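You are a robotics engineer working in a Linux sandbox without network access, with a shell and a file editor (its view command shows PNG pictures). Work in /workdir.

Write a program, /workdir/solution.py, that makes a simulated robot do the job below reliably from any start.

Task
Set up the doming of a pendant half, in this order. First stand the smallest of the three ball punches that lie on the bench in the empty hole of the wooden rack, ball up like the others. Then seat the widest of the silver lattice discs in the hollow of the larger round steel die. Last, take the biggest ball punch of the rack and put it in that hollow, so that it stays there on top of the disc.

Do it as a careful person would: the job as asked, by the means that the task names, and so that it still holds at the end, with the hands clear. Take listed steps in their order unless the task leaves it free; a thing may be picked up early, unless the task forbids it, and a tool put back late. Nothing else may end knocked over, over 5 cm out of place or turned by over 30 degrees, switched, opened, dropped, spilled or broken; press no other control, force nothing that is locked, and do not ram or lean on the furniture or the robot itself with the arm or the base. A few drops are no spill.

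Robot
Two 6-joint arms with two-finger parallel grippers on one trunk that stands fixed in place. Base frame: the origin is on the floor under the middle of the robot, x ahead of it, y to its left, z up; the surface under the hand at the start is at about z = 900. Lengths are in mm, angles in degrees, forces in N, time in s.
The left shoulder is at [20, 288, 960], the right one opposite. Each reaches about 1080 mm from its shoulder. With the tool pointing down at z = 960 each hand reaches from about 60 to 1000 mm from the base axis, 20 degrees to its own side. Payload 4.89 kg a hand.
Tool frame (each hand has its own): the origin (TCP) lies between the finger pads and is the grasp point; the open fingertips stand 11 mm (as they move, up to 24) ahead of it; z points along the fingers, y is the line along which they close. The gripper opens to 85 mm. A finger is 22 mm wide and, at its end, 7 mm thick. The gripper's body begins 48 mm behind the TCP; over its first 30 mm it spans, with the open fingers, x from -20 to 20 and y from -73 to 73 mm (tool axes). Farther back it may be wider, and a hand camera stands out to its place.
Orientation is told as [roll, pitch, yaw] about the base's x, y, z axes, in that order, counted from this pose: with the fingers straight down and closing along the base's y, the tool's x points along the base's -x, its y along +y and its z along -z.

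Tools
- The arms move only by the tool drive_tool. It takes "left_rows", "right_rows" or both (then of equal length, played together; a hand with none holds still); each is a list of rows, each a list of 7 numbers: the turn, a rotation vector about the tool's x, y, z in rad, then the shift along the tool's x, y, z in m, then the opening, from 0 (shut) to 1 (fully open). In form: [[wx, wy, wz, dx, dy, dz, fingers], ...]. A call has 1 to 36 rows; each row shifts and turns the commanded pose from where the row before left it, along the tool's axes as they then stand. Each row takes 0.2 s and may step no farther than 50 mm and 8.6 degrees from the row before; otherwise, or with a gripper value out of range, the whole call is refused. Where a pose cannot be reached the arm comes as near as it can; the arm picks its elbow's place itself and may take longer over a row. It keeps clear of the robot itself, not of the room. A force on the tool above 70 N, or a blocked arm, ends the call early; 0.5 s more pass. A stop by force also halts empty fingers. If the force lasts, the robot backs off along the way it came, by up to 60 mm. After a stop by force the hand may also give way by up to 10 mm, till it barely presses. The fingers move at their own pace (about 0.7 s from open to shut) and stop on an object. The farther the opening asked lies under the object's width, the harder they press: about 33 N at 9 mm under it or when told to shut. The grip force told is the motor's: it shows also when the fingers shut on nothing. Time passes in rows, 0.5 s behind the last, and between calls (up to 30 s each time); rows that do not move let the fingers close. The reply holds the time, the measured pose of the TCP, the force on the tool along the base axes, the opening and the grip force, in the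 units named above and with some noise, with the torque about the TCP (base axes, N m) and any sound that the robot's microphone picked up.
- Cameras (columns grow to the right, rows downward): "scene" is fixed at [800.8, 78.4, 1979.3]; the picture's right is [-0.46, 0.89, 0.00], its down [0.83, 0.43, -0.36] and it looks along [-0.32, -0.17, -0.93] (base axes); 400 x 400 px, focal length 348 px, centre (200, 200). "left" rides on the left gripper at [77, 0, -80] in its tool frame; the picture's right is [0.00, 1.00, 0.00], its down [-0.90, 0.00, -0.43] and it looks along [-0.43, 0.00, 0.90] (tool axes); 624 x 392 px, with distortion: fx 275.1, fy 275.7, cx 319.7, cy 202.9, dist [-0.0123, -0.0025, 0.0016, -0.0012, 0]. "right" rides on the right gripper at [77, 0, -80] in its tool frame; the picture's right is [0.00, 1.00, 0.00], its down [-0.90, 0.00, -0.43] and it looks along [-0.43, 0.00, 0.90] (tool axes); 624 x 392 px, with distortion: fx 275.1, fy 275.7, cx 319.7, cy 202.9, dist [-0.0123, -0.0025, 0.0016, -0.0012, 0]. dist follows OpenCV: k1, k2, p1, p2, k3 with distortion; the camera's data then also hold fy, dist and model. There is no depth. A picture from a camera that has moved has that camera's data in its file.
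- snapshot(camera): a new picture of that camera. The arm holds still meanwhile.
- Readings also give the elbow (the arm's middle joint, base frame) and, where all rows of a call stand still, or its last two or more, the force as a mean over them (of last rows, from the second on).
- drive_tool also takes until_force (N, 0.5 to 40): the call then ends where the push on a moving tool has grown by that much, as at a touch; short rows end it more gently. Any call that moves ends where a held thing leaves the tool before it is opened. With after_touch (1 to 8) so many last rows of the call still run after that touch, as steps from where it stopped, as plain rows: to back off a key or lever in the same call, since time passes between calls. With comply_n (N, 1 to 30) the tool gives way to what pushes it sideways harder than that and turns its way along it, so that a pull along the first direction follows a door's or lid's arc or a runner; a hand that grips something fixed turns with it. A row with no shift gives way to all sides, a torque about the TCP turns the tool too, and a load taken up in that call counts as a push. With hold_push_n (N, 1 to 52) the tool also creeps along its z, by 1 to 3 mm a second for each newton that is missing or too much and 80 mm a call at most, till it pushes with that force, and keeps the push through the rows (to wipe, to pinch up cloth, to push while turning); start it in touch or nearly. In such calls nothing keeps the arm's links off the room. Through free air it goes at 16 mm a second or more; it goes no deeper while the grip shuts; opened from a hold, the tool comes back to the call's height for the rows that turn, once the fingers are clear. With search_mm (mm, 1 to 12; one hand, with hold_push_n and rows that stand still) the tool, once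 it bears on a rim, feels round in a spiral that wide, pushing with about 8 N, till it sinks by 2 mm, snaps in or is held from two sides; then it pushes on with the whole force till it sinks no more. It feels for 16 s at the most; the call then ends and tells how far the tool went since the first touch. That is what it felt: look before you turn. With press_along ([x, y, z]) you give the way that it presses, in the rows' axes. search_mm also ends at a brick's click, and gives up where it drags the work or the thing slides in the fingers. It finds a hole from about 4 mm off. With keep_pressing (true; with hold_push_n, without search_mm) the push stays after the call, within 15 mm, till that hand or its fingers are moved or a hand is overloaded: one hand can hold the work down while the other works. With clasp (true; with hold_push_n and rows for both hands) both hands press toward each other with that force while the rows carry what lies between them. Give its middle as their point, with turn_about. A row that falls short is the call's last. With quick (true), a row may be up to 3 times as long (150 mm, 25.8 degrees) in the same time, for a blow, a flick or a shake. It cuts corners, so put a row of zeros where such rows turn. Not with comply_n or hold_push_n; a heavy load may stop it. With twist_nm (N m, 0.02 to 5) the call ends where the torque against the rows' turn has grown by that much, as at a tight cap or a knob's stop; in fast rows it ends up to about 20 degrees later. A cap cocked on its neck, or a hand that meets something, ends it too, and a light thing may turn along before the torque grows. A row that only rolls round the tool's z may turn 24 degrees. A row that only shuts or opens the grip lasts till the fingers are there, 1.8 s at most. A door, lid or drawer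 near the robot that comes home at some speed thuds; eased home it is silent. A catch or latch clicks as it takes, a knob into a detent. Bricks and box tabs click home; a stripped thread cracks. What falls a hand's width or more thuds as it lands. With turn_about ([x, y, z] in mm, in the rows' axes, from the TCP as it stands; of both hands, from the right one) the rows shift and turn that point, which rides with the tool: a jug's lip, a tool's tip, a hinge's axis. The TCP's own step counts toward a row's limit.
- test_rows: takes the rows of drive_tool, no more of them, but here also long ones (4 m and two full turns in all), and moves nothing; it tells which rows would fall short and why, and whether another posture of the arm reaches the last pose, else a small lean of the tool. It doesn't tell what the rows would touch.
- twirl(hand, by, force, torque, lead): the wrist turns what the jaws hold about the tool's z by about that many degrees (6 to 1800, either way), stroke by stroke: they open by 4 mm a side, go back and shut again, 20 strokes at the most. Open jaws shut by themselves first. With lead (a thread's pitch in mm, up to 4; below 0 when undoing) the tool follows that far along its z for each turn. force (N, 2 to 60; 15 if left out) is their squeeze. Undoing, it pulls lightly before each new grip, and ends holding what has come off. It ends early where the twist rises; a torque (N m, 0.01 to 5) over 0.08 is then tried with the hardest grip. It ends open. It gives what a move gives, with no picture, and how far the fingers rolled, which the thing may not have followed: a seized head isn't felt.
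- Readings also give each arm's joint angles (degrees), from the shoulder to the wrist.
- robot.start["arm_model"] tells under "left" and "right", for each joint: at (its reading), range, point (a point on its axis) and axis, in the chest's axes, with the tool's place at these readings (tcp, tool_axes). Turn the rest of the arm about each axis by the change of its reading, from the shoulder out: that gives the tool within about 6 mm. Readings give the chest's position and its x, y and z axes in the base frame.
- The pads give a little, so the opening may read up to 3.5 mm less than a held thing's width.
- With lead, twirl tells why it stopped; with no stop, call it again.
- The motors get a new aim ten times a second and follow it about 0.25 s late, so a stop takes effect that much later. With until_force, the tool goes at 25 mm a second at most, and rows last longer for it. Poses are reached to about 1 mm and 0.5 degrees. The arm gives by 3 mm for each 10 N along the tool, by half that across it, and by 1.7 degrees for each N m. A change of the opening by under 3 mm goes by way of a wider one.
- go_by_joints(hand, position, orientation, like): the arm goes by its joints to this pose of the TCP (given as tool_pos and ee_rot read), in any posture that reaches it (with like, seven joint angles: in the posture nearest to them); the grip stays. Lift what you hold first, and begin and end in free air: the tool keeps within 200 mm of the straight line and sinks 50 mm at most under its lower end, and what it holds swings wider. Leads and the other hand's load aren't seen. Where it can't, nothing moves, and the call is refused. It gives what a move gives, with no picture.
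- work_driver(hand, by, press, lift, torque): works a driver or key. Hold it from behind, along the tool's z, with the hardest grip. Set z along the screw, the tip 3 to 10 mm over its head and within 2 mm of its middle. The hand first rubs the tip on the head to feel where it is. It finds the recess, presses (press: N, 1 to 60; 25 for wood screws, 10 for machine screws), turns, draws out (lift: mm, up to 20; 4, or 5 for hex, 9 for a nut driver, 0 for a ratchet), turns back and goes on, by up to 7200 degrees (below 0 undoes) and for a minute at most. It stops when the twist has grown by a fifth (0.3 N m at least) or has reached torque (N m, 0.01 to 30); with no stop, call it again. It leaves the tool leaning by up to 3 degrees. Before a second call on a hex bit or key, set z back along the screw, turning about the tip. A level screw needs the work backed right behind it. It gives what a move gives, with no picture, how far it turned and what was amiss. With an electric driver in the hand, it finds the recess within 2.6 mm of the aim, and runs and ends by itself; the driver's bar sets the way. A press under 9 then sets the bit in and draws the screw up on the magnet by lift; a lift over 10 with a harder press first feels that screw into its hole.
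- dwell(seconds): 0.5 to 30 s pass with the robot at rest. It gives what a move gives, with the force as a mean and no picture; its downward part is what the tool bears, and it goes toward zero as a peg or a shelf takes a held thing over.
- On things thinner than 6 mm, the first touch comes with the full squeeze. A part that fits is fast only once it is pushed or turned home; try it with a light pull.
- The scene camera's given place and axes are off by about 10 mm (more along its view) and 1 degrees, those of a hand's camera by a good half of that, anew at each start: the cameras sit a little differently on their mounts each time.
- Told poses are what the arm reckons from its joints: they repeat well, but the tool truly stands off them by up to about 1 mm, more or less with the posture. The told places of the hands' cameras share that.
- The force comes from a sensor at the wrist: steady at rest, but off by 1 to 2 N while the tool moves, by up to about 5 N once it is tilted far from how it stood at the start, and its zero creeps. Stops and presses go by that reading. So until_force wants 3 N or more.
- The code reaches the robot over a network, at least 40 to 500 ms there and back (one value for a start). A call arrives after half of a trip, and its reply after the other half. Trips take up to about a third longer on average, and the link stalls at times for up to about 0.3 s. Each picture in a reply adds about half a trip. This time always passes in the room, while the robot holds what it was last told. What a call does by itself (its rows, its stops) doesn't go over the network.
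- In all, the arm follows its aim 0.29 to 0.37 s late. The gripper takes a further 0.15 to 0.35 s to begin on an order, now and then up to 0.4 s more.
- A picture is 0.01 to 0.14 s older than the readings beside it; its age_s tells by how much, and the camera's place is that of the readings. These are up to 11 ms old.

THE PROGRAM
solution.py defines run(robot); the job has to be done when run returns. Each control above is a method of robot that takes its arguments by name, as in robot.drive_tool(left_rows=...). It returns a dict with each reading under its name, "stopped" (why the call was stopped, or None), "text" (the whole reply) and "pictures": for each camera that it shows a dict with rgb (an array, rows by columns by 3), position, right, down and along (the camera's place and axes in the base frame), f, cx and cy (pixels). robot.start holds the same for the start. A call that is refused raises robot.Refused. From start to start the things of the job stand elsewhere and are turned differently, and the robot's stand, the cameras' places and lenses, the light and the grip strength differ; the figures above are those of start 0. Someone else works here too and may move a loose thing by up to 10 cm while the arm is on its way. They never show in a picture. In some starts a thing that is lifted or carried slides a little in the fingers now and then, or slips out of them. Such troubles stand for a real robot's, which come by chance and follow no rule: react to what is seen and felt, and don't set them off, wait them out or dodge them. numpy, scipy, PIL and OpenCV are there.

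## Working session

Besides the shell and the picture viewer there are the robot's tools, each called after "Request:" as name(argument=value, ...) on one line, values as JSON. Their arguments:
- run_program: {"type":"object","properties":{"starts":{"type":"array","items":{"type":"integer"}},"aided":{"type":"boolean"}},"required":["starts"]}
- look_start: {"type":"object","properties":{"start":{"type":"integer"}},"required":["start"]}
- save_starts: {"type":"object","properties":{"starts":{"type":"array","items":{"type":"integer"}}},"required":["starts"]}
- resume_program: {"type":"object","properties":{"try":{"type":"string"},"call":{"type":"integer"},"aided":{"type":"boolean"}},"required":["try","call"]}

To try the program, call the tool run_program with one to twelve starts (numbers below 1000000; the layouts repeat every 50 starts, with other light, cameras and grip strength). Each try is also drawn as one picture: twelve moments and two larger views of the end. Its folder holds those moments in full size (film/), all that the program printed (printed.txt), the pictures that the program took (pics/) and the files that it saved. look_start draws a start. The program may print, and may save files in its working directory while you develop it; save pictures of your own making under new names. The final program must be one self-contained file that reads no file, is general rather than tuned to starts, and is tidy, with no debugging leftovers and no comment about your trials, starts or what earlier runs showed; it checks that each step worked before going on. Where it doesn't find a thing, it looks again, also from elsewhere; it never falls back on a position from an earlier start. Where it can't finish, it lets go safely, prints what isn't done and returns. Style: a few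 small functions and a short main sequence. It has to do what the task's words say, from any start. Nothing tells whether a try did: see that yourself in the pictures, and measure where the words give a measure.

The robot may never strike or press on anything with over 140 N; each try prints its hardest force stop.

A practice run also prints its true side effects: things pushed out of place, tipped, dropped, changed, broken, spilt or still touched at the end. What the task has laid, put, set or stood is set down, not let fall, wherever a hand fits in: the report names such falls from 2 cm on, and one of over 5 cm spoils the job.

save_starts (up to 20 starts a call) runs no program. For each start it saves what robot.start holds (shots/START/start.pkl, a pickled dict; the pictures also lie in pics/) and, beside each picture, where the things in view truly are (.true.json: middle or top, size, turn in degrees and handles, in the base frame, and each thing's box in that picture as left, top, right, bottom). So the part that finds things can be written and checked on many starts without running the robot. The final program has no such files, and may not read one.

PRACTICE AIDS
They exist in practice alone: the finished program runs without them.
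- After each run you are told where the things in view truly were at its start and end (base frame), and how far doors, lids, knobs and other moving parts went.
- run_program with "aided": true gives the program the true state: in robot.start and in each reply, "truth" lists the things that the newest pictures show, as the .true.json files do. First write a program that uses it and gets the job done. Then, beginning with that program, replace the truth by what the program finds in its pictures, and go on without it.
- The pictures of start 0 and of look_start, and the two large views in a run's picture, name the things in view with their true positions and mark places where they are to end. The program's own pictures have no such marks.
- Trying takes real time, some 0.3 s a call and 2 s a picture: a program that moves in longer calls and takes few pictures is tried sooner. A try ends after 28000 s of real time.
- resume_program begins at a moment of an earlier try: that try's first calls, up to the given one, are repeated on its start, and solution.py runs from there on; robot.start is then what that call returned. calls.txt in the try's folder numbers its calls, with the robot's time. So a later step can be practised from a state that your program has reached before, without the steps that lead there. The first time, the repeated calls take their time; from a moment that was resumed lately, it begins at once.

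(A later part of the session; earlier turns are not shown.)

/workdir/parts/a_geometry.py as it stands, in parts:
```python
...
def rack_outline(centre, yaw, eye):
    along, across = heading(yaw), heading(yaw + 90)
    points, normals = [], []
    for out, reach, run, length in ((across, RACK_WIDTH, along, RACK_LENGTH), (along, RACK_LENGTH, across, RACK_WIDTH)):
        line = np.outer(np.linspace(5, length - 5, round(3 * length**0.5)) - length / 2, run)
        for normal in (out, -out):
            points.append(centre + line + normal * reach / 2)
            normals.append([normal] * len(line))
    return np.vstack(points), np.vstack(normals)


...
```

```bash
cd /workdir && cat parts/b_vision.py
```

```text
# ---------------------------------------------------------------- vision

class Camera:
    """A hand camera at the moment of a picture, corrected by how it sits on its mount."""

    def __init__(self, picture, mount):
        axes = Rotation.from_matrix(np.c_[picture["right"], picture["down"], picture["along"]])
        self.eye = np.asarray(picture["position"], float) + axes.apply(mount[3:6])
        self.axes = (axes * Rotation.from_rotvec(np.radians(mount[:3]))).as_matrix()
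        self.focus = np.array([picture["f"], picture.get("fy", picture["f"])])
        self.centre = np.array([picture["cx"], picture["cy"]]) - 0.5
        self.lens = picture.get("dist", np.zeros(5))

    def distort(self, flat):
        k1, k2, p1, p2, k3 = self.lens
        x, y = flat[..., 0], flat[..., 1]
        r = np.minimum(x * x + y * y, 4)
        gain = 1 + r * (k1 + r * (k2 + r * k3))
        return np.stack([x * gain + 2 * p1 * x * y + p2 * (r + 2 * x * x),
                         y * gain + 2 * p2 * x * y + p1 * (r + 2 * y * y)], -1)

    def pixels(self, points):
        seen = (points - self.eye) @ self.axes
        return self.distort(seen[..., :2] / np.maximum(seen[..., 2:], 1)) * self.focus + self.centre

    def on_level(self, pixels, z):
        """The points at height z that these pixels show."""
        flat = seen = (pixels - self.centre) / self.focus
        for _ in range(3):
            flat = flat + seen - self.distort(flat)
        rays = np.concatenate([flat, np.ones_like(flat[..., :1])], -1) @ self.axes.T
        return self.eye + rays * (z - self.eye[2]) / rays[..., 2:]


class View(Camera):
    """A picture as layers of log colour ratios, which shadows and exposure hardly change."""

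    def __init__(self, picture, mount, bench):
        super().__init__(picture, mount)
        self.bench = bench
        rgb = cv2.GaussianBlur(picture["rgb"].astype(np.float32), (0, 0), 0.7) + 8
        red, green, blue = np.log(rgb).transpose(2, 0, 1)
        light, redness = np.log(rgb.sum(2)), red - green
        smooth = cv2.GaussianBlur(np.dstack([redness, green - blue]), (0, 0), 1.3)
        rows, columns = np.indices(light.shape)
        fingers = (rows > FINGER_ROW) & (abs(columns - self.centre[0]) < 150 + 1.2 * (rows - FINGER_ROW))
        free = np.pad(~fingers[1:-1, 1:-1], 1)
        bare = (smooth[..., 0] > 0.25) & (smooth[..., 1] < 0.8 * smooth[..., 0])
        filled = cv2.morphologyEx(light, cv2.MORPH_CLOSE, cv2.getStructuringElement(cv2.MORPH_ELLIPSE, (11, 11)))
        self.layers = {
            "light": light,
            "warm": red - blue,  # low on metal, high on wood
            "untan": 0.3 * redness - green + blue,  # low on the rack's wood
            "bars": green - cv2.GaussianBlur(green, (0, 0), 2.5),  # the fine pattern of a lattice
            "gloom": -filled,  # low on a lattice, its gaps included
            "free": free.astype(np.float32),
            "bench": (bare & free).astype(np.float32),
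        }

    def sample(self, layer, points):
        pixels = self.pixels(points)
        return map_coordinates(self.layers[layer], [pixels[..., 1], pixels[..., 0]], order=1, mode="nearest")

    def edges(self, layer, outline, gap):
        """How much the layer rises across the outline at each of its points."""
        points, normals = outline
        inner, outer = self.sample(layer, np.array([points - gap * normals, points + gap * normals]))
        return outer - inner

    def fit(self, layer, outline, guess, gaps=(3.5, 1.2)):
        """The numbers near guess for which outline(numbers) lies best on the picture's edges."""
        for gap in gaps:
            simplex = guess + np.vstack([np.zeros(len(guess)), gap * np.eye(len(guess))])
            guess = minimize(lambda numbers: -self.edges(layer, outline(numbers), gap).mean(), guess, method="Nelder-Mead",
                             options={"initial_simplex": simplex, "xatol": 0.05, "fatol": 1}).x
        return guess

    def refine(self, shape, place, yaw=0.0):
        """Fit a shape near a known place; the quality is 1 where its whole outline shows."""
        def outline(pose):
            return shape.outline(np.r_[pose[:2], self.bench + shape.height], pose[2] if len(pose) > 2 else yaw, self.eye)

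        pose = self.fit(shape.layer, outline, np.r_[place[:2], [yaw] if len(shape.yaws) > 1 else []])
        gap = 0.8 + 1.2 * np.linalg.norm(self.eye - place) / self.focus[0]
        quality = np.clip(self.edges(shape.layer, outline(pose), gap) / shape.contrast, -1, 1).mean()
        return Sighting(np.r_[pose[:2], self.bench + shape.height], pose[2] if len(pose) > 2 else yaw, quality)

    def search(self, shape, pitch=2.0):
        """All sightings of a shape in this picture, the clearest first."""
        z = self.bench + shape.height
        grid = level_grid(self.on_level(self.centre, z), 1.2 * (self.eye[2] - z), pitch)
        free = self.sample("free", grid) > 0.99
        image = self.sample(shape.layer, grid)
        scores = []
        for yaw in shape.yaws:
            points, normals = shape.outline(TCP, yaw, 1e4 * UP)
            half = int(abs(points).max() / pitch) + 4
            kernel = np.zeros((2 * half + 1,) * 2, np.float32)
            for gap in (-3, -1.5, 1.5, 3):
                cells = np.rint((points + gap * normals)[:, :2] / pitch).astype(int) + half
                np.add.at(kernel, tuple(cells.T), np.sign(gap) / 2 / len(points))
            scores.append(cv2.filter2D(image, -1, kernel) * free)
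        best, which = np.max(scores, 0), np.argmax(scores, 0)
        peaks = np.argwhere((best == cv2.dilate(best, np.ones((21, 21)))) & (best > shape.contrast / 3))
        peaks = sorted(map(tuple, peaks), key=lambda cell: -best[cell])[:12]
        found = [self.refine(shape, grid[cell], shape.yaws[which[cell]]) for cell in peaks]
        return sorted((seen for seen in found if seen.quality >= LIKELY), key=lambda seen: -seen.quality)


def lattice_sag(above, aslant, centre):
    """How far a lattice disc's middle lies under its rim, by parallax; 0 if it is no lattice."""
    patch = level_grid(centre, DISC_RADIUS, 0.7).reshape(-1, 3)
    patch = patch[np.linalg.norm(patch - centre, axis=1) < DISC_RADIUS - 1]
    outward = np.sum((patch - centre) ** 2, axis=1, keepdims=True) / DISC_RADIUS**2
    pattern, pixels = above.sample("bars", patch), above.pixels(patch)
    fits = []
    for middle in np.arange(-1, 10, 0.5):
        for rim in np.arange(-1, 8, 0.5):
            surface = above.on_level(pixels, above.bench + middle + (rim - middle) * outward)
            fits.append((np.corrcoef(pattern, aslant.sample("bars", surface))[0, 1], rim - middle))
    likeness, sag = max(fits)
    return sag if likeness > 0.5 else 0.0


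def clearance(view, points, ignore=None):
    """How far each point lies from anything that is not bare bench, leaving out a disc at `ignore`."""
    pitch = 2.0
    grid = level_grid(np.r_[points.reshape(-1, 3).mean(0)[:2], view.bench], 400, pitch)
    taken = view.sample("bench", grid) < 0.5
    if ignore is not None:
        taken &= np.linalg.norm(grid - ignore, axis=2) > DISC_RADIUS + 5
    taken = cv2.morphologyEx(taken.astype(np.uint8), cv2.MORPH_OPEN, np.ones((3, 3)))
    room = pitch * cv2.distanceTransform(1 - taken, cv2.DIST_L2, 5)
    return map_coordinates(room, np.moveaxis((points - grid[0, 0])[..., :2] / pitch, -1, 0), order=1)


def wood_grain(view, grid):
    """The bench's grain as seen from above, and where it shows."""
    bare = cv2.erode((view.sample("bench", grid) > 0.99).astype(np.float32), np.ones((7, 7)))
    light = view.sample("light", grid) * bare
    fine, coarse = (cv2.GaussianBlur(light, (0, 0), blur) / (cv2.GaussianBlur(bare, (0, 0), blur) + 1e-3) for blur in (1, 4))
    return np.clip(fine - coarse, -0.08, 0.08) * bare, bare


def grain_matches(first, second, grid, reach, half=20):
    """Pairs of bench points at which two grain images show the same patch of wood."""
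    pairs = []
    for i in range(half + reach, len(grid) - half - reach, half):
        for j in range(half + reach, len(grid) - half - reach, half):
            patch = np.s_[i - half:i + half + 1, j - half:j + half + 1]
            if min(first[1][patch].mean(), second[1][patch].mean()) < 0.9:
                continue
            around = second[0][i - half - reach:i + half + reach + 1, j - half - reach:j + half + reach + 1]
            score = cv2.matchTemplate(around, first[0][patch], cv2.TM_CCOEFF_NORMED)
            a, b = np.unravel_index(score.argmax(), score.shape)
            if score[a, b] < 0.5 or min(a, b) < 1 or max(a, b) >= 2 * reach:
                continue
            q = score[a - 1:a + 2, b - 1:b + 2].astype(float)
            skew = (q[2, 2] + q[0, 0] - q[0, 2] - q[2, 0]) / 4
            bend = -np.array([[q[2, 1] + q[0, 1] - 2 * q[1, 1], skew], [skew, q[1, 2] + q[1, 0] - 2 * q[1, 1]]])
            if np.linalg.eigvalsh(bend)[0] > 0.004:
                shift = np.array([a, b]) - reach + np.linalg.solve(bend, [q[2, 1] - q[0, 1], q[1, 2] - q[1, 0]]) / 2
                pairs.append([grid[i, j], grid[i, j] + [*shift, 0]])
    return np.reshape(pairs, (-1, 2, 3))


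def solve_mount(pictures, centre):
    """The camera's mount error and the bench's height that make the grain agree in all pictures."""
    prior = np.r_[np.zeros(6), centre[2]]

    def misfit(guess, matches):
        cameras = [Camera(picture, guess) for picture in pictures]
        gaps = [cameras[i].on_level(a, guess[6]) - cameras[j].on_level(b, guess[6]) for i, j, a, b in matches]
        return np.r_[np.vstack(gaps)[:, :2].ravel(), (guess - prior) * [0.3, 0.3, 0.3, 0.03, 0.03, 0.03, 0.01]]

    guess = prior
    for reach in (16, 4, 3):
        views = [View(picture, guess, guess[6]) for picture in pictures]
        grid = level_grid(np.r_[centre[:2], guess[6]], 200, 1.0)
        grains = [wood_grain(view, grid) for view in views]
        matches = []
        for i, j in zip(*np.triu_indices(len(views), 1)):
            pairs = grain_matches(grains[i], grains[j], grid, reach)
            matches.append((i, j, views[i].pixels(pairs[:, 0]), views[j].pixels(pairs[:, 1])))
        for loss in ("soft_l1", "cauchy"):
            guess = least_squares(misfit, guess, loss=loss, f_scale=0.5, args=(matches,)).x
    agreeing = np.count_nonzero(abs(misfit(guess, matches)) < 0.5)
    return guess[:6], guess[6], agreeing
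```

```bash
cd /workdir && cat parts/c_hand.py
```

```text
# ---------------------------------------------------------------- a hand

class Hand:
    """One arm with its gripper and camera."""

    def __init__(self, robot, side, last_seen):
        self.robot, self.side, self.last_seen = robot, side, last_seen
        self.outward = 1 if side == "left" else -1
        self.model = {key: np.array(value) for key, value in robot.start["arm_model"][side].items()}
        self.mount, self.bench = np.zeros(6), 900.0
        self.opening, self.load, self.has_dropped = 85.0, None, False
        self.read(robot.start)

    def read(self, reply):
        self.pos = np.array(reply[f"{self.side}_tool_pos"], float)
        self.joints = np.array(reply[f"{self.side}_joint angles"], float)
        self.width, self.squeeze = reply[f"{self.side}_width"], reply[f"{self.side}_grip_force"]
        roll, pitch, yaw = reply[f"{self.side}_ee_rot"]
        wound = self.outward * (self.joints[6] - self.joints[0])
        self.yaw, self.tilt = yaw + 360 * round((wound - yaw) / 360), -pitch
        self.axes = tool_axes(yaw, -pitch, roll)

    def at(self, point):
        """Where a point of the tool frame is."""
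        return self.pos + self.axes @ point

    def in_tool(self, place):
        """A place between the shut fingers as a point of the tool frame."""
        return (place - self.pos) @ self.axes * [1, 0, 1]

    def skeleton(self, angles):
        """The places of the joints, with the TCP last, and the tool's axes at these joint angles."""
        points, axes = np.vstack([self.model["point"], self.model["tcp"]]), self.model["tool_axes"].T
        turns = Rotation.from_rotvec(self.model["axis"] * np.radians(angles - self.model["at"])[:, None]).as_matrix()
        for joint in reversed(range(len(turns))):
            points[joint:] = points[joint] + (points[joint:] - points[joint]) @ turns[joint].T
            axes = turns[joint] @ axes
        return points + self.robot.start["chest position"], axes

    def reaches(self, goal, yaw, tilt, point=TCP):
        """Whether the joints allow this pose, with the arm clear of the bench's edge and of the lamp."""
        axes = tool_axes(yaw, tilt)

        def misfit(angles):
            points, turned = self.skeleton(angles)
            return np.r_[points[-1] + axes @ point - goal, 200 * (turned - axes).ravel(), angles[2]]

        low, high = self.model["range"].T + [[3], [-3]]
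        low[0], low[2], high[2], low[3] = -22, -2, 2, 15
        seed = np.clip(np.r_[self.model["at"][:6], self.outward * yaw], low + 1, high - 1)
        solved = least_squares(misfit, seed, bounds=(low, high), max_nfev=40)
        from_lamp = np.maximum((LAMP_CORNER - self.skeleton(solved.x)[0][:, :2]) * [1, -1], 0)
        return (solved.cost < 1 and abs(self.outward * (solved.x[6] - solved.x[0]) - yaw) < 120
                and np.hypot(*from_lamp.T).min() > LAMP_BERTH)

    def first_reachable(self, goal, poses, point=TCP):
        """The first (yaw, tilt) in which the hand can bring this point to the goal."""
        for yaw, tilt in poses:
            if self.reaches(goal, yaw, tilt, point):
                return yaw, tilt
        raise OutOfReach(f"the {self.side} hand cannot reach {np.round(goal)}")

    def drive(self, rows, **options):
        """Run the rows; tell whether a touch that was asked for ended them."""
        for first in range(0, len(rows), 36):
            reply = self.robot.drive_tool(**{f"{self.side}_rows": rows[first:first + 36]}, **options)
            self.read(reply)
            if self.load and (self.squeeze < 1 or self.width < self.load.width - 4):
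                name, self.load, self.has_dropped = self.load.shape.name, None, True
                self.last_seen[name] = self.pos
                raise Trouble(f"the {name} slipped out of the fingers")
            if reply["stopped"] and not options:
                raise Trouble(reply["stopped"])
            if reply["stopped"]:
                return True
        return False

    def move(self, goal, yaw=None, tilt=None, point=TCP, step=40, turn=6, **options):
        """Bring a point of the tool frame to the goal in a straight line, in rows of this step and turn."""
        start = np.r_[self.at(point), self.yaw, self.tilt]
        end = np.r_[goal, self.yaw if yaw is None else yaw, self.tilt if tilt is None else tilt]
        count = int(max(np.linalg.norm((end - start)[:3]) / step, np.linalg.norm((end - start)[3:]) / turn)) + 1
        pos, axes, rows = self.pos, self.axes, []
        for pose in np.linspace(start, end, count + 1)[1:]:
            next_axes = tool_axes(*pose[3:])
            next_pos = pose[:3] - next_axes @ point
            spin, shift = Rotation.from_matrix(axes.T @ next_axes).as_rotvec(), (next_pos - pos) @ axes / 1000
            rows.append(np.r_[spin, shift, self.opening / 85].tolist())
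            pos, axes = next_pos, next_axes
        return self.drive(rows, **options)

    def feel(self, goal, point, step=1.0, force=3.5):
        """Move gently toward the goal; tell whether something was touched on the way."""
        return self.move(goal, point=point, step=step, until_force=force)

    def approach(self, goal, point=TCP, step=5, force=5):
        """Move gently to a goal that should be free."""
        if self.feel(goal, point, step, force):
            raise OutOfReach(f"something is in the way at {np.round(goal)}")

    def land(self, place, point, slack):
        """Lower a point of the tool frame until it touches, which has to be within this slack of the place."""
        touched = self.feel(place + slack * UP, point, step=4) or self.feel(place - slack * UP, point, step=0.8, force=3)
        if not touched or self.at(point)[2] > place[2] + slack + 2:
            raise Trouble(f"nothing to come to rest on at {np.round(place)}")

    def travel_height(self):
        return self.bench + 125 + (self.load.hang if self.load else 25)

    def rise(self):
        if self.pos[2] < self.travel_height() - 20:
            self.move(np.r_[self.pos[:2], self.travel_height()], step=25)

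    def fly(self, goal, yaw, tilt, point=TCP):
        """Go to a pose over the top of everything that stands on the bench."""
        pos = goal - tool_axes(yaw, tilt) @ point
        self.rise()
        if pos[2] < self.travel_height() - 20:
            self.move(np.r_[pos[:2], self.travel_height()], yaw, tilt)
            self.approach(pos)
        else:
            self.move(pos, yaw, tilt)

    def park(self):
        self.fly(np.array([400, 320 * self.outward, self.bench + 250]), 0, 0)

    def grip(self, opening):
        self.opening = float(opening)
        self.drive([[0, 0, 0, 0, 0, 0, self.opening / 85]])

    def take(self, load, opening=0):
        """Shut the fingers on a thing and make sure that it is in them."""
        self.grip(opening)
        if self.squeeze < 1 or abs(self.width - load.width) > 2.5:
            raise Trouble(f"the grip closed on {self.width:.0f} mm, not {load.width:.0f} mm")
        self.load = load

    def release(self, opening, back=50):
        """Open the fingers and draw them straight back."""
        self.load = None
        self.grip(opening)
        self.move(self.at(-back * UP), step=10)

    def picture(self):
        self.read(self.robot.dwell(seconds=0.5))
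        return self.robot.snapshot(camera=self.side)["pictures"][self.side]

    def look(self):
        return View(self.picture(), self.mount, self.bench)

    def inspect(self, place, distance, yaw=0, tilt=STRAIGHT_DOWN, gaze=GAZE):
        """Look at a place from this distance, as near to the given orientation as the arm allows."""
        point = CAMERA + distance * gaze
        poses = [(yaw + swing, tilt + lean) for lean in range(0, 41, 5) for swing in (0, 45, -45, 90, -90)]
        self.fly(place, *self.first_reachable(place, poses, point), point)
        return self.look()

    def calibrate(self):
        """Find how the camera sits and how high the bench is, from several views of its grain."""
        for x, y in ((430, 200), (400, 80), (500, 120)):
            centre, pictures = np.array([x, y * self.outward, self.bench]), []
            for yaw, tilt, distance in ((0, 0, 260), (60, 0, 260), (50, -25, 260), (0, -25, 320),
                                        (-50, -25, 260), (-60, 0, 260), (0, 25, 330), (0, 10, 220)):
                self.fly(centre, yaw, tilt, CAMERA + distance * GAZE)
                pictures.append(self.picture())
            mount, bench, agreeing = solve_mount(pictures, centre)
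            if agreeing > 500:
                self.mount, self.bench = mount, bench
                return
        raise Trouble(f"the {self.side} camera could not be calibrated")
```

```bash
cd /workdir && cat parts/d_task.py
```

```text
# ---------------------------------------------------------------- finding things

def viewpoints(hand, shape):
    """Places on the bench to look at, beginning where the thing was last seen."""
    places = [np.array([x, y * hand.outward, hand.bench]) for y in (230, 0, 380, -200) for x in (480, 640, 780, 340)]
    if shape.name not in hand.last_seen:
        return places
    last = np.r_[hand.last_seen[shape.name][:2], hand.bench]
    return [last] + sorted(places, key=partial(apart, last))


def close_look(hand, shape, place, distance, gaze):
    """Look from right above a place until the thing stays where it was just seen; None if it is not there."""
    with suppress(OutOfReach):
        for _ in range(4):
            view = hand.inspect(place, distance, gaze=gaze)
            found = [seen for seen in view.search(shape) if seen.quality >= shape.sure and apart(seen.place, place) < 130]
            if not found:
                break
            seen = max(found, key=lambda seen: seen.quality - apart(seen.place, place) / 1000)
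            if apart(seen.place, place) < 15:
                return seen, view
            place = seen.place
    return None


def sightings(hand, shape, distance=220, gaze=GAZE):
    """Yield each thing of this shape with a close view of it, looking from one place after another."""
    tried = []
    for spot in viewpoints(hand, shape):
        with suppress(OutOfReach):
            for hint in hand.inspect(spot, 340, gaze=gaze).search(shape)[:3]:
                if all(apart(hint.place, place) > 15 for place in tried):
                    tried.append(hint.place)
                    if found := close_look(hand, shape, hint.place, distance, gaze):
                        yield found


def find(hand, shape, distance=220, gaze=GAZE):
    for seen, view in sightings(hand, shape, distance, gaze):
        hand.last_seen[shape.name] = seen.place
        return seen, view
    raise Trouble(f"the {shape.name} is nowhere to be seen")


def confirm(view, shape, seen):
    """Measure a thing once more in a fresh view, in case it was moved."""
    again = view.refine(shape, seen.place, seen.yaw)
    if again.quality < 0.75 or apart(again.place, seen.place) > 5:
        raise Trouble(f"the {shape.name} has been moved")
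    return again


def read_rack(hand, *shapes):
    """The yaw that faces the rack, and for each shape the hole or ball of the rack most like it."""
    rack, view = find(hand, RACK, 280)
    holes = [rack.place + index * HOLE_PITCH * heading(rack.yaw) for index in range(-2, 3)]
    best = [max((view.refine(shape, hole) for hole in holes), key=lambda seen: seen.quality) for shape in shapes]
    return (rack.yaw % 180 - 90, *best)


def disc_yaws(view, disc, die):
    """Yaws for gripping the disc, those that leave the most room round fingers and camera first."""
    yaws = np.arange(-150, 151, 10)
    ahead, beside = (np.array([heading(yaw + turn) for yaw in yaws]) for turn in (0, 90))
    fingers = [clearance(view, disc + side * 30 * beside, ignore=disc) - 13 for side in (1, -1)]
    knuckles = [clearance(view, disc + side * 50 * beside, ignore=disc) - 5 for side in (1, -1)]
    body = [np.linalg.norm((disc + offset - die)[:, :2], axis=1) - DIE_RADIUS - radius
            for offset, radius in ((-85 * ahead, 32), (50 * beside, 22), (-50 * beside, 22))]
    room = np.minimum(np.min(fingers + knuckles + body, axis=0), 20)
    return [yaws[i] for i in np.argsort(abs(yaws) / 100 - room) if room[i] >= min(room.max(), 3)]


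def find_disc(hand, die):
    """The widest lattice disc is the shallow dish; the others are flat or fully domed."""
    for disc, view in sightings(hand, DISC):
        with suppress(OutOfReach):
            yaws = disc_yaws(view, disc.place, die)
            sag = lattice_sag(view, hand.inspect(disc.place, 220, np.clip(yaws[0], -90, 90), 18), disc.place)
            print("DBG sag", disc.place.round(), sag)
            upturned = hand.has_dropped and -4.7 < sag < -1.5
            if sag > 1.5 or upturned:
                hand.last_seen[DISC.name] = disc.place
                return disc, yaws, upturned
    raise Trouble("the dished lattice disc is nowhere to be seen")


# ---------------------------------------------------------------- picking up and putting down

def put_down(hand):
    """Lay what the hand holds on a free stretch of bench that both hands reach."""
    load, best = hand.load, []
    for x, y in ((400, 50), (400, -120), (520, 0)):
        centre = np.array([x, y, hand.bench])
        spots = level_grid(centre, 120, 10).reshape(-1, 3)
        strips = spots[:, None] + np.outer(np.arange(-90, 111, 10), heading(90))
        room = clearance(hand.inspect(centre, 340), strips).min(axis=1)
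        best.append(max(zip(np.minimum(room, 60) - np.linalg.norm(spots - centre, axis=1) / 50, spots.tolist())))
        if best[-1][0] > 40:
            break
    spot = max(best)[1] + load.height * UP
    hand.fly(spot + 40 * UP, -90, load.tilt, load.point)
    hand.feel(spot + 8 * UP, load.point, step=3) or hand.feel(spot - 10 * UP, load.point)
    hand.release(load.width + 18)
    hand.last_seen[load.shape.name] = spot


def grip_punch(hand, shape, grip_at=32, turns=(0, 180), tilt=0):
    """Grip a lying punch by its shaft, this far from the ball; give ball and tail in the tool frame."""
    ball_radius, shaft_radius = shape.outline.args
    punch, _ = find(hand, shape)
    tips = fingertips(2 * shaft_radius)
    lowest = hand.bench + 1.5 + FINGER_HALF_WIDTH * abs(np.sin(np.radians(tilt)))

    def grasp():
        return np.r_[(punch.place + grip_at * heading(punch.yaw))[:2], lowest]

    yaws = sorted(((punch.yaw + turn) % 360 + wind for turn in turns for wind in (0, -360)), key=abs)
    yaw, _ = hand.first_reachable(grasp(), [(yaw, tilt) for yaw in yaws], tips)
    hand.grip(2 * ball_radius + 8)
    hand.fly(grasp() + 60 * UP, yaw, tilt, tips)
    punch = confirm(hand.look(), shape, punch)
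    hand.approach(grasp() + 8 * UP, tips)
    hand.approach(grasp(), tips, step=2)
    ball = hand.in_tool(punch.place)
    tail = hand.in_tool(punch.place + SHAFT_LENGTH * shaft_direction(punch.yaw, shaft_radius - ball_radius))
    hand.take(Load(shape, ball, ball_radius, tilt, 2 * shaft_radius, 70))
    return ball, tail


def pick_punch(hand, shape, grip_at, turn, tilt):
    """Grip a punch in just this way, moving it to a free place first if it lies awkwardly."""
    with suppress(OutOfReach):
        return grip_punch(hand, shape, grip_at, [turn], tilt)
    grip_punch(hand, shape)
    put_down(hand)
    return grip_punch(hand, shape, grip_at, [turn], tilt)


def hover_over_disc(hand, disc, poses):
    """Bring the open fingers over the disc; give the point of the bench under its middle."""
    yaw, tilt = hand.first_reachable(disc.place, poses, fingertips(50))
    hand.grip(50)
    hand.fly(disc.place + 50 * UP, yaw, tilt, fingertips(50))
    return np.r_[confirm(hand.look(), DISC, disc).place[:2], hand.bench]


def pick_disc(hand, disc, yaws):
    """Pinch the disc gently by its rim, with the fingertips right down on the bench."""
    foot = hover_over_disc(hand, disc, [(yaw, tilt) for tilt in (5, 12, 20) for yaw in yaws])
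    hand.land(foot + FINGER_HALF_WIDTH * np.sin(np.radians(hand.tilt)) * UP, fingertips(50), slack=5)
    hand.move(hand.pos + 1.2 * UP)
    hand.take(Load(DISC, hand.in_tool(foot), 0, hand.tilt, DISC_WIDTH, 25), opening=DISC_WIDTH - 4)


def nip_upturned_disc(hand, foot):
    """On its face the disc offers only a knife edge, which the fingertips hold lightly and not at every yaw."""
    tips = fingertips(DISC_WIDTH)
    for yaw in hand.yaw + np.arange(-12, 13, 4):
        hand.grip(52)
        hand.move(foot + 6 * UP, yaw, 0, tips)
        hand.feel(foot - 4 * UP, tips, step=0.8, force=4)
        hand.grip(DISC_WIDTH - 2.5)
        hand.feel(foot + 8 * UP, tips, step=4)
        print("DBG nip", round(yaw), hand.width, hand.squeeze)
        if hand.squeeze > 1.5:
            hand.load = Load(DISC, tips, 0, 0, DISC_WIDTH, 25)
            return
    raise Trouble("the upturned disc gives no hold")


def turn_disc_over(hand, disc, yaws, die):
    """Perch the disc on the die's rim, grip it firmly there, and stand it on edge to topple onto its back."""
    tips = fingertips(DISC_WIDTH)
    poses = ((yaw, 0) for yaw in yaws if hand.reaches(die + 15 * UP, yaw, 12, tips))
    foot, yaw = hover_over_disc(hand, disc, poses), hand.yaw
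    across = (DIE_RADIUS + HOLLOW_RADIUS) / 2 * heading(yaw + 90)
    perch = min(die + across, die - across, key=np.linalg.norm)
    nip_upturned_disc(hand, foot)
    hand.move(np.r_[foot[:2], perch[2] + 15], point=tips, step=48)
    hand.move(perch + 15 * UP, yaw, 12, tips, step=46)
    hand.move(perch + 4 * UP, point=tips)
    hand.release(DISC_WIDTH + 8, back=0)
    pads = tips - 5 * UP
    hand.move(perch, yaw, 36, pads, turn=3)
    hand.take(Load(DISC, pads, DISC_RADIUS, -64, DISC_WIDTH, 25), opening=DISC_WIDTH - 6)
    put_down(hand)


def draw_big_punch(hand, yaw, ball):
    """Lift the big punch out of the rack by its ball."""
    pads = fingertips(2 * BIG_BALL) - 12 * UP
    hand.grip(2 * BIG_BALL + 18)
    hand.fly(ball.place, yaw, -50, pads + 60 * UP)
    centre = confirm(hand.look(), BIG_IN_RACK, ball).place
    hand.approach(centre, pads)
    hand.take(Load(BIG_PUNCH, pads, BIG_BALL, 34, 2 * BIG_BALL, 90))
    if hand.feel(centre + (HOLE_DEPTH + 12) * UP, pads, step=5, force=10):
        hand.feel(centre, pads)
        hand.release(2 * BIG_BALL + 18)
        raise Trouble("the big punch sticks in the rack")


def hover_over_die(hand, die, point, tilt):
    """Bring a point of the tool frame over the hollow, leaning no more than the arm's reach asks for."""
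    leans = [(yaw, tilt + lean) for lean in range(0, 21, 3) for yaw in (0, -45)]
    hand.fly(die.place + 35 * UP, *hand.first_reachable(die.place + 80 * UP, leans, point), point)


# ---------------------------------------------------------------- the steps and their checks

def stand_small_punch(hand):
    yaw, hole = read_rack(hand, HOLE)
    if hole.quality < SURE:
        raise Trouble("the rack shows no empty hole")
    ball, tail = pick_punch(hand, SMALL_PUNCH, grip_at=32, turn=180, tilt=-36)
    mouth = confirm(hand.inspect(hole.place, 220, yaw), HOLE, hole).place
    shaft = unit(tail - ball)
    upright = np.degrees(np.arctan2(shaft[0], shaft[2]))

    def depth():
        return mouth[2] - hand.at(tail)[2]

    hand.fly(mouth + 15 * UP, yaw, upright, tail)
    hand.move(mouth - (HOLE_DEPTH + 4) * UP, yaw, upright, tail, step=1.5, until_force=4)
    print("DBG depth", round(depth(), 1))
    if depth() < 5:
        hand.drive([[0] * 7] * 10, hold_push_n=8, search_mm=7, press_along=shaft.tolist())
    if 5 < depth() < HOLE_DEPTH - 3:
        hand.feel(hand.at(tail) - (HOLE_DEPTH + 4 - depth()) * UP, tail, force=10)
    print("DBG depth", round(depth(), 1))
    if depth() < HOLE_DEPTH / 2:
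        raise Trouble("the small punch does not go into the hole")
    hand.release(2 * SMALL_BALL + 7, back=60)


def small_punch_stands(hand):
    _, hole, ball = read_rack(hand, HOLE, SMALL_IN_RACK)
    print("DBG stands", round(hole.quality, 2), round(ball.quality, 2))
    return hole.quality < SURE <= ball.quality


def lay_disc_in_die(hand):
    die, _ = find(hand, DIE)
    disc, yaws, upturned = find_disc(hand, die.place)
    if upturned:
        turn_disc_over(hand, disc, yaws, die.place)
        raise Trouble("the disc had to be turned over first")
    pick_disc(hand, disc, yaws)
    hover_over_die(hand, die, hand.load.point, hand.load.tilt)
    hand.land(confirm(hand.look(), DIE, die).place - 8 * UP, hand.load.point, slack=6)
    hand.release(2 * DISC_RADIUS + 2)


def look_into_die(hand):
    """The die and the disc in its hollow."""
    die, view = find(hand, DIE)
    guesses = [die.place] + [die.place + 8 * heading(yaw) for yaw in range(0, 360, 90)]
    disc = max((view.refine(SEATED_DISC, guess) for guess in guesses), key=lambda seen: seen.quality)
    bars = view.sample("bars", level_grid(disc.place, 12, 0.7)).std()
    print("DBG seated", round(disc.quality, 2), round(bars, 3), round(apart(disc.place, die.place), 1))
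    if disc.quality < 0.65 or bars < 0.11 or apart(disc.place, die.place) > 18:
        raise Trouble("the hollow shows no disc")
    return die, disc


def level_disc(hand):
    """A disc that lies askew is drawn down to the middle of the hollow with the shut fingertips."""
    die, disc = look_into_die(hand)
    if apart(die.place, disc.place) > 2:
        tips, offset = fingertips(0), (disc.place - die.place) * [1, 1, 0]
        hand.grip(0)
        hover_over_die(hand, die, tips, 0)
        hand.approach(die.place + offset, tips)
        hand.land(disc.place, tips, slack=10)
        hand.move(hand.at(tips) - offset, point=tips, step=0.5, hold_push_n=3)
        hand.move(hand.pos + 50 * UP, step=10)
        hand.grip(50)


def disc_is_level(hand):
    die, disc = look_into_die(hand)
    return apart(die.place, disc.place) < 4


def lay_out_big_punch(hand):
    """The rack offers only the ball, so the punch is laid down for the other hand to take by its shaft."""
    yaw, ball = read_rack(hand, BIG_IN_RACK)
    print("DBG racked", round(ball.quality, 2))
    if ball.quality >= SURE:
        draw_big_punch(hand, yaw, ball)
    else:
        grip_punch(hand, BIG_PUNCH)
    put_down(hand)


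def big_punch_lies_ready(hand):
    return BIG_PUNCH.name in hand.last_seen and find(hand, BIG_PUNCH)[0].place[1] < 180


def rest_big_punch(hand):
    """Set the ball on the disc, then lean the shaft over until the hollow's rim bears it."""
    ball, _ = pick_punch(hand, BIG_PUNCH, grip_at=55, turn=0, tilt=0)
    die, _ = find(hand, DIE, gaze=GAZE_ASIDE)
    yaw, tilt = hand.first_reachable(die.place + 100 * UP, [(yaw, 42) for yaw in (-45, 45, 0, -90)], ball)
    seat = die.place - 4 * heading(yaw) - BALL_DEPTH * UP
    hand.fly(seat + 55 * UP, yaw, tilt, ball)
    hand.land(seat, ball, slack=12)
    print("DBG ball", (hand.at(ball) - seat).round(1))
    hand.move(hand.at(ball), yaw, 24, ball, turn=0.5, until_force=3)
    hand.release(2 * BIG_BALL + 4)


def big_punch_rests(hand):
    die, view = find(hand, DIE)
    ball = die.place - BALL_DEPTH * UP
    outlines = [punch_outline(BIG_BALL, BIG_SHAFT, ball - back * heading(yaw), yaw, view.eye, rise=36)
                for yaw in range(0, 360, 3) for back in (-3, 0, 3, 6)]
    best = max(np.median(abs(view.edges("light", outline, 2))[32:]) for outline in outlines)
    print("DBG rests", round(best, 2))
    return best > 0.33


# ---------------------------------------------------------------- the job

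def let_go(hand):
    """Free the hand after a mishap, setting down whatever it still holds."""
    with suppress(Trouble):
        if hand.load:
            put_down(hand)
    if hand.load:
        hand.feel(hand.pos - 300 * UP, TCP, step=3)
    hand.release(min(max(hand.width + 15, hand.opening), 85), back=15)


def attempt(hand, action):
    try:
        return action(hand)
    except (Trouble, hand.robot.Refused) as trouble:
        print(f"Setback: {trouble}")
        let_go(hand)
        return False


def achieve(hand, step, check, tries=10):
    """Do a step, again if need be, until its check sees that it is done."""
    for _ in range(tries):
        attempt(hand, step)
        if attempt(hand, check):
            return True
    return False


def run(robot):
    last_seen = {}
    left, right = Hand(robot, "left", last_seen), Hand(robot, "right", last_seen)
    steps = [("stand the small punch in the rack", left, stand_small_punch, small_punch_stands),
             ("lay the disc in the die", right, lay_disc_in_die, look_into_die),
             ("seat the disc level", right, level_disc, disc_is_level),
             ("take the big punch from the rack", left, lay_out_big_punch, big_punch_lies_ready),
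             ("rest the big punch on the disc", right, rest_big_punch, big_punch_rests)]
    try:
        for hand in (left, right):
            hand.calibrate()
            hand.park()
        while steps:
            _, hand, step, check = steps[0]
            done = achieve(hand, step, check)
            hand.park()
            if not done:
                break
            steps.pop(0)
    except (Trouble, robot.Refused) as trouble:
        print(f"Giving up: {trouble}")
    print("Not done: " + "; ".join(name for name, *_ in steps) if steps else "The doming is set up.")
```

```bash
cd /workdir && sed -i 's|line = np.outer(np.linspace(5, length - 5, round(3 \* length\*\*0.5)) - length / 2, run)|line = np.outer(np.arange(5, length, 5) - length / 2, run)|' parts/a_geometry.py && grep -n "np.arange(5, length" parts/a_geometry.py && sh build.sh && cat parts/spy.py && cat dev/res.py && cat parts/probe.py
```

```text
120:        line = np.outer(np.arange(5, length, 5) - length / 2, run)
927 solution.py


# ---- development only: records every picture with the readings and the truth
import pickle as _pickle
class Spy:
    def __init__(s, robot):
        s._r = robot; s.start = robot.start; s.Refused = robot.Refused; s.items = []; s.last = robot.start; s.tag = ''; s.n = 0; s.trace = open('trace.txt', 'w')
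        s.truth = {t['name']: t for t in robot.start.get('truth') or []}
    def __getattr__(s, name):
        f = getattr(s._r, name)
        def call(**k):
            r = f(**k); s.n += 1
            if name == 'snapshot':
                import sys
                fr = sys._getframe(1); names = []
                while fr and fr.f_code.co_name != 'run' and len(names) < 8: names.append(fr.f_code.co_name); fr = fr.f_back
                tr = {t['name']: t for t in r.get('truth') or []}; s.truth.update(tr)
                pic = dict(r['pictures'][k['camera']])
                s.items.append(dict(tag=s.tag or '<'.join(names[1:4]), call=s.n, side=k['camera'], pic=pic, truth=tr,
                                    r={a: b for a, b in s.last.items() if a not in ('pictures', 'truth')}))
                s.tag = ''
            elif 'left_tool_pos' in r:
                s.last = r
                import sys
                fr = sys._getframe(1); names = []
                while fr and fr.f_code.co_name != 'run' and len(names) < 8: names.append(fr.f_code.co_name); fr = fr.f_back
                sd = 'left' if 'left_rows' in k else 'right' if 'right_rows' in k else None
                if sd:
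                    opt = {a: b for a, b in k.items() if 'rows' not in a}
                    s.trace.write('%d t%.1f %s %s n%d %s pos %s rot %s F %s w %.1f g %.1f %s\n' % (s.n, r['time'], sd, '<'.join(names[1:5]), len(k[sd + '_rows']), opt or '', r[sd + '_tool_pos'], r[sd + '_ee_rot'], r[sd + '_force'], r[sd + '_width'], r[sd + '_grip_force'], (r['stopped'] or '')[:110])); s.trace.flush()
                if r.get('stopped') and 'as much as was asked' not in r['stopped']: print('   [call %d t %.0f] stopped:' % (s.n, r['time']), r['stopped'][:150])
                for line in r['text'].split('\n'):
                    if 'sound' in line or 'heard' in line: print('   [call %d]' % s.n, line)
            return r
        return call
_run = run
def run(robot):
    import contextlib
    spy = Spy(robot)
    try:
        with open('dbg.txt', 'w') as f, contextlib.redirect_stdout(f): _run(spy)
    finally:
        _pickle.dump(spy.items, open('log.pkl', 'wb')); print('calls', spy.n, 'pictures', len(spy.items), 'time', spy.last['time'])
import pickle,sys,glob,numpy as np
# summary of runs: usage res.py 018 [-v]
for run in sorted(sum([glob.glob(f'/workdir/runs/{a}_*') for a in sys.argv[1:] if a!='-v'],[]),key=lambda r:(r.split('/')[-1][:3],int(r.split('start')[-1]))):
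    try: L=pickle.load(open(run+'/log.pkl','rb'))
    except Exception: L=[]
    T={}
    for x in L: T.update(x['truth'])
    s=''
    if T:
        die=np.array(T['large doming die']['centre']); d=T['part-formed pendant half']; b=T['medium ball punch']; p=T['small ball punch']
        s='disc %s tilt %s big %s tilt %s small %s'%(np.array(d['centre'])-die,d['tilt'],np.array(b['centre'])-die,b['tilt'],np.array(p['centre'])-T['second rack hole']['top'])
    print(run.split('/')[-1],s); print('    ',' | '.join(l.strip().replace('DBG ','') for l in open(run+'/dbg.txt')))

def run(robot):
    h = Hand(robot, "right", {}); h.opening = 50.
    def say(tag, quiet=False):
        t = {t['name']: t for t in robot.snapshot(camera='right')['truth']}.get('part-formed pendant half')
        if not t:
            if not quiet: print(tag, 'unseen', h.width)
            return None, None
        if not quiet: print(tag, h.pos, round(h.tilt), h.width, t['centre'], t['tilt'])
        return np.array(t['centre']), t['tilt']
    def corner(w, t): return fingertips(w) + [np.sign(t) * FINGER_HALF_WIDTH, 0, 0]
    def home():
        h.grip(50); h.move(h.pos + 40 * UP)
        for k in range(0):
            h.move(np.array([470 - 11 * k, -120 - 23 * k, 1000. + 15 * k]), 0, 0); p, t = say('', True)
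            if p is None:
                t = {t['name']: t for t in robot.snapshot(camera='left')['truth'] + robot.snapshot(camera='scene')['truth']}.get('part-formed pendant half')
                if t: p, t = np.array(t['centre']), t['tilt']
            if p is not None: print('home', p, t); return p, t
        h.move(np.array([480, -130, 1040.]), 0, -9); v = h.look(); seen = v.search(DISC)[0]
        for k in range(6):
            p, t = say('', True)
            if p is not None: print('home', p, t); return p, t
            h.move(np.r_[seen.place[:2], 1000 + 20 * k] - [25 - 10 * k, -5 * k, 0], 10 * k, 0)
        print('home by eye', seen.place); return seen.place, 180
    def flip():
        p, t = home(); foot = np.r_[p[:2], 900]
        if t > 90: return foot
        h.move(foot + 40 * UP, 0, 36, corner(41, 1)); h.land(foot, corner(50, 1), 5); h.grip(32)
        pt = h.in_tool(foot); h.move(foot + 30 * UP, point=pt, step=10); foot = np.array([470, -125, 900.]); h.move(foot + 30 * UP, 0, -64, pt)
        h.feel(foot + 15 * UP, pt, step=0.8, force=3); h.grip(55); h.move(h.pos + 50 * UP, step=10)
        p, t = home(); return np.r_[p[:2], 900]
    def rows(ws, **k):
        r = robot.drive_tool(right_rows=[[0] * 6 + [x / 85] for x in ws], **k); h.read(r); h.opening = float(ws[-1]); return r
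    def g(): return robot.dwell(seconds=0.5)['right_grip_force']
    foot = flip(); k = 0
    for i in range(30):
        yaw = -30 + (i * 13) % 60; w = (38.2, 37.3, 36.3)[i % 3]
        h.grip(47)
        h.move(foot + 5 * UP, yaw, 0, fingertips(41)); h.feel(foot - 3 * UP, fingertips(47), step=0.8, force=4)
        r = rows([w] * 6)
        out = f'{i} yaw {yaw} w {w} F {r["right_force"][2]} w {r["right_width"]} g {r["right_grip_force"]} z {h.pos[2]} |'
        pt = fingertips(40)
        try:
            foot = np.r_[h.at(pt)[:2], 900]
            h.move(foot + 12 * UP, point=pt, step=3); f = robot.dwell(seconds=1); out += f' {f["right_width"]}/{f["right_grip_force"]}'
            if f['right_grip_force'] > 1.5:
                print(out); out = ''; dx, dz = ((18, -1), (18, -3), (22, 0), (25, -3))[k % 4]; k += 1
                h.move(foot + 25 * UP, point=pt, step=6)
                h.move(foot + 25 * UP, yaw, -66, pt); print('   turned', g())
                h.move(foot + 19 * UP, point=pt, step=2); print('   down', g()); say('   down')
                h.move(h.pos + dx * heading(yaw) + dz * UP, step=1.5); print('   pivoted', dx, dz, g()); say('   pivoted'); h.grip(55); h.move(h.pos + 50 * UP, step=10)
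                foot = flip()
        except Trouble as e:
            out += ' lost ' + str(e)[:20]
            if h.tilt < -5: foot = flip()
        print(out)
```

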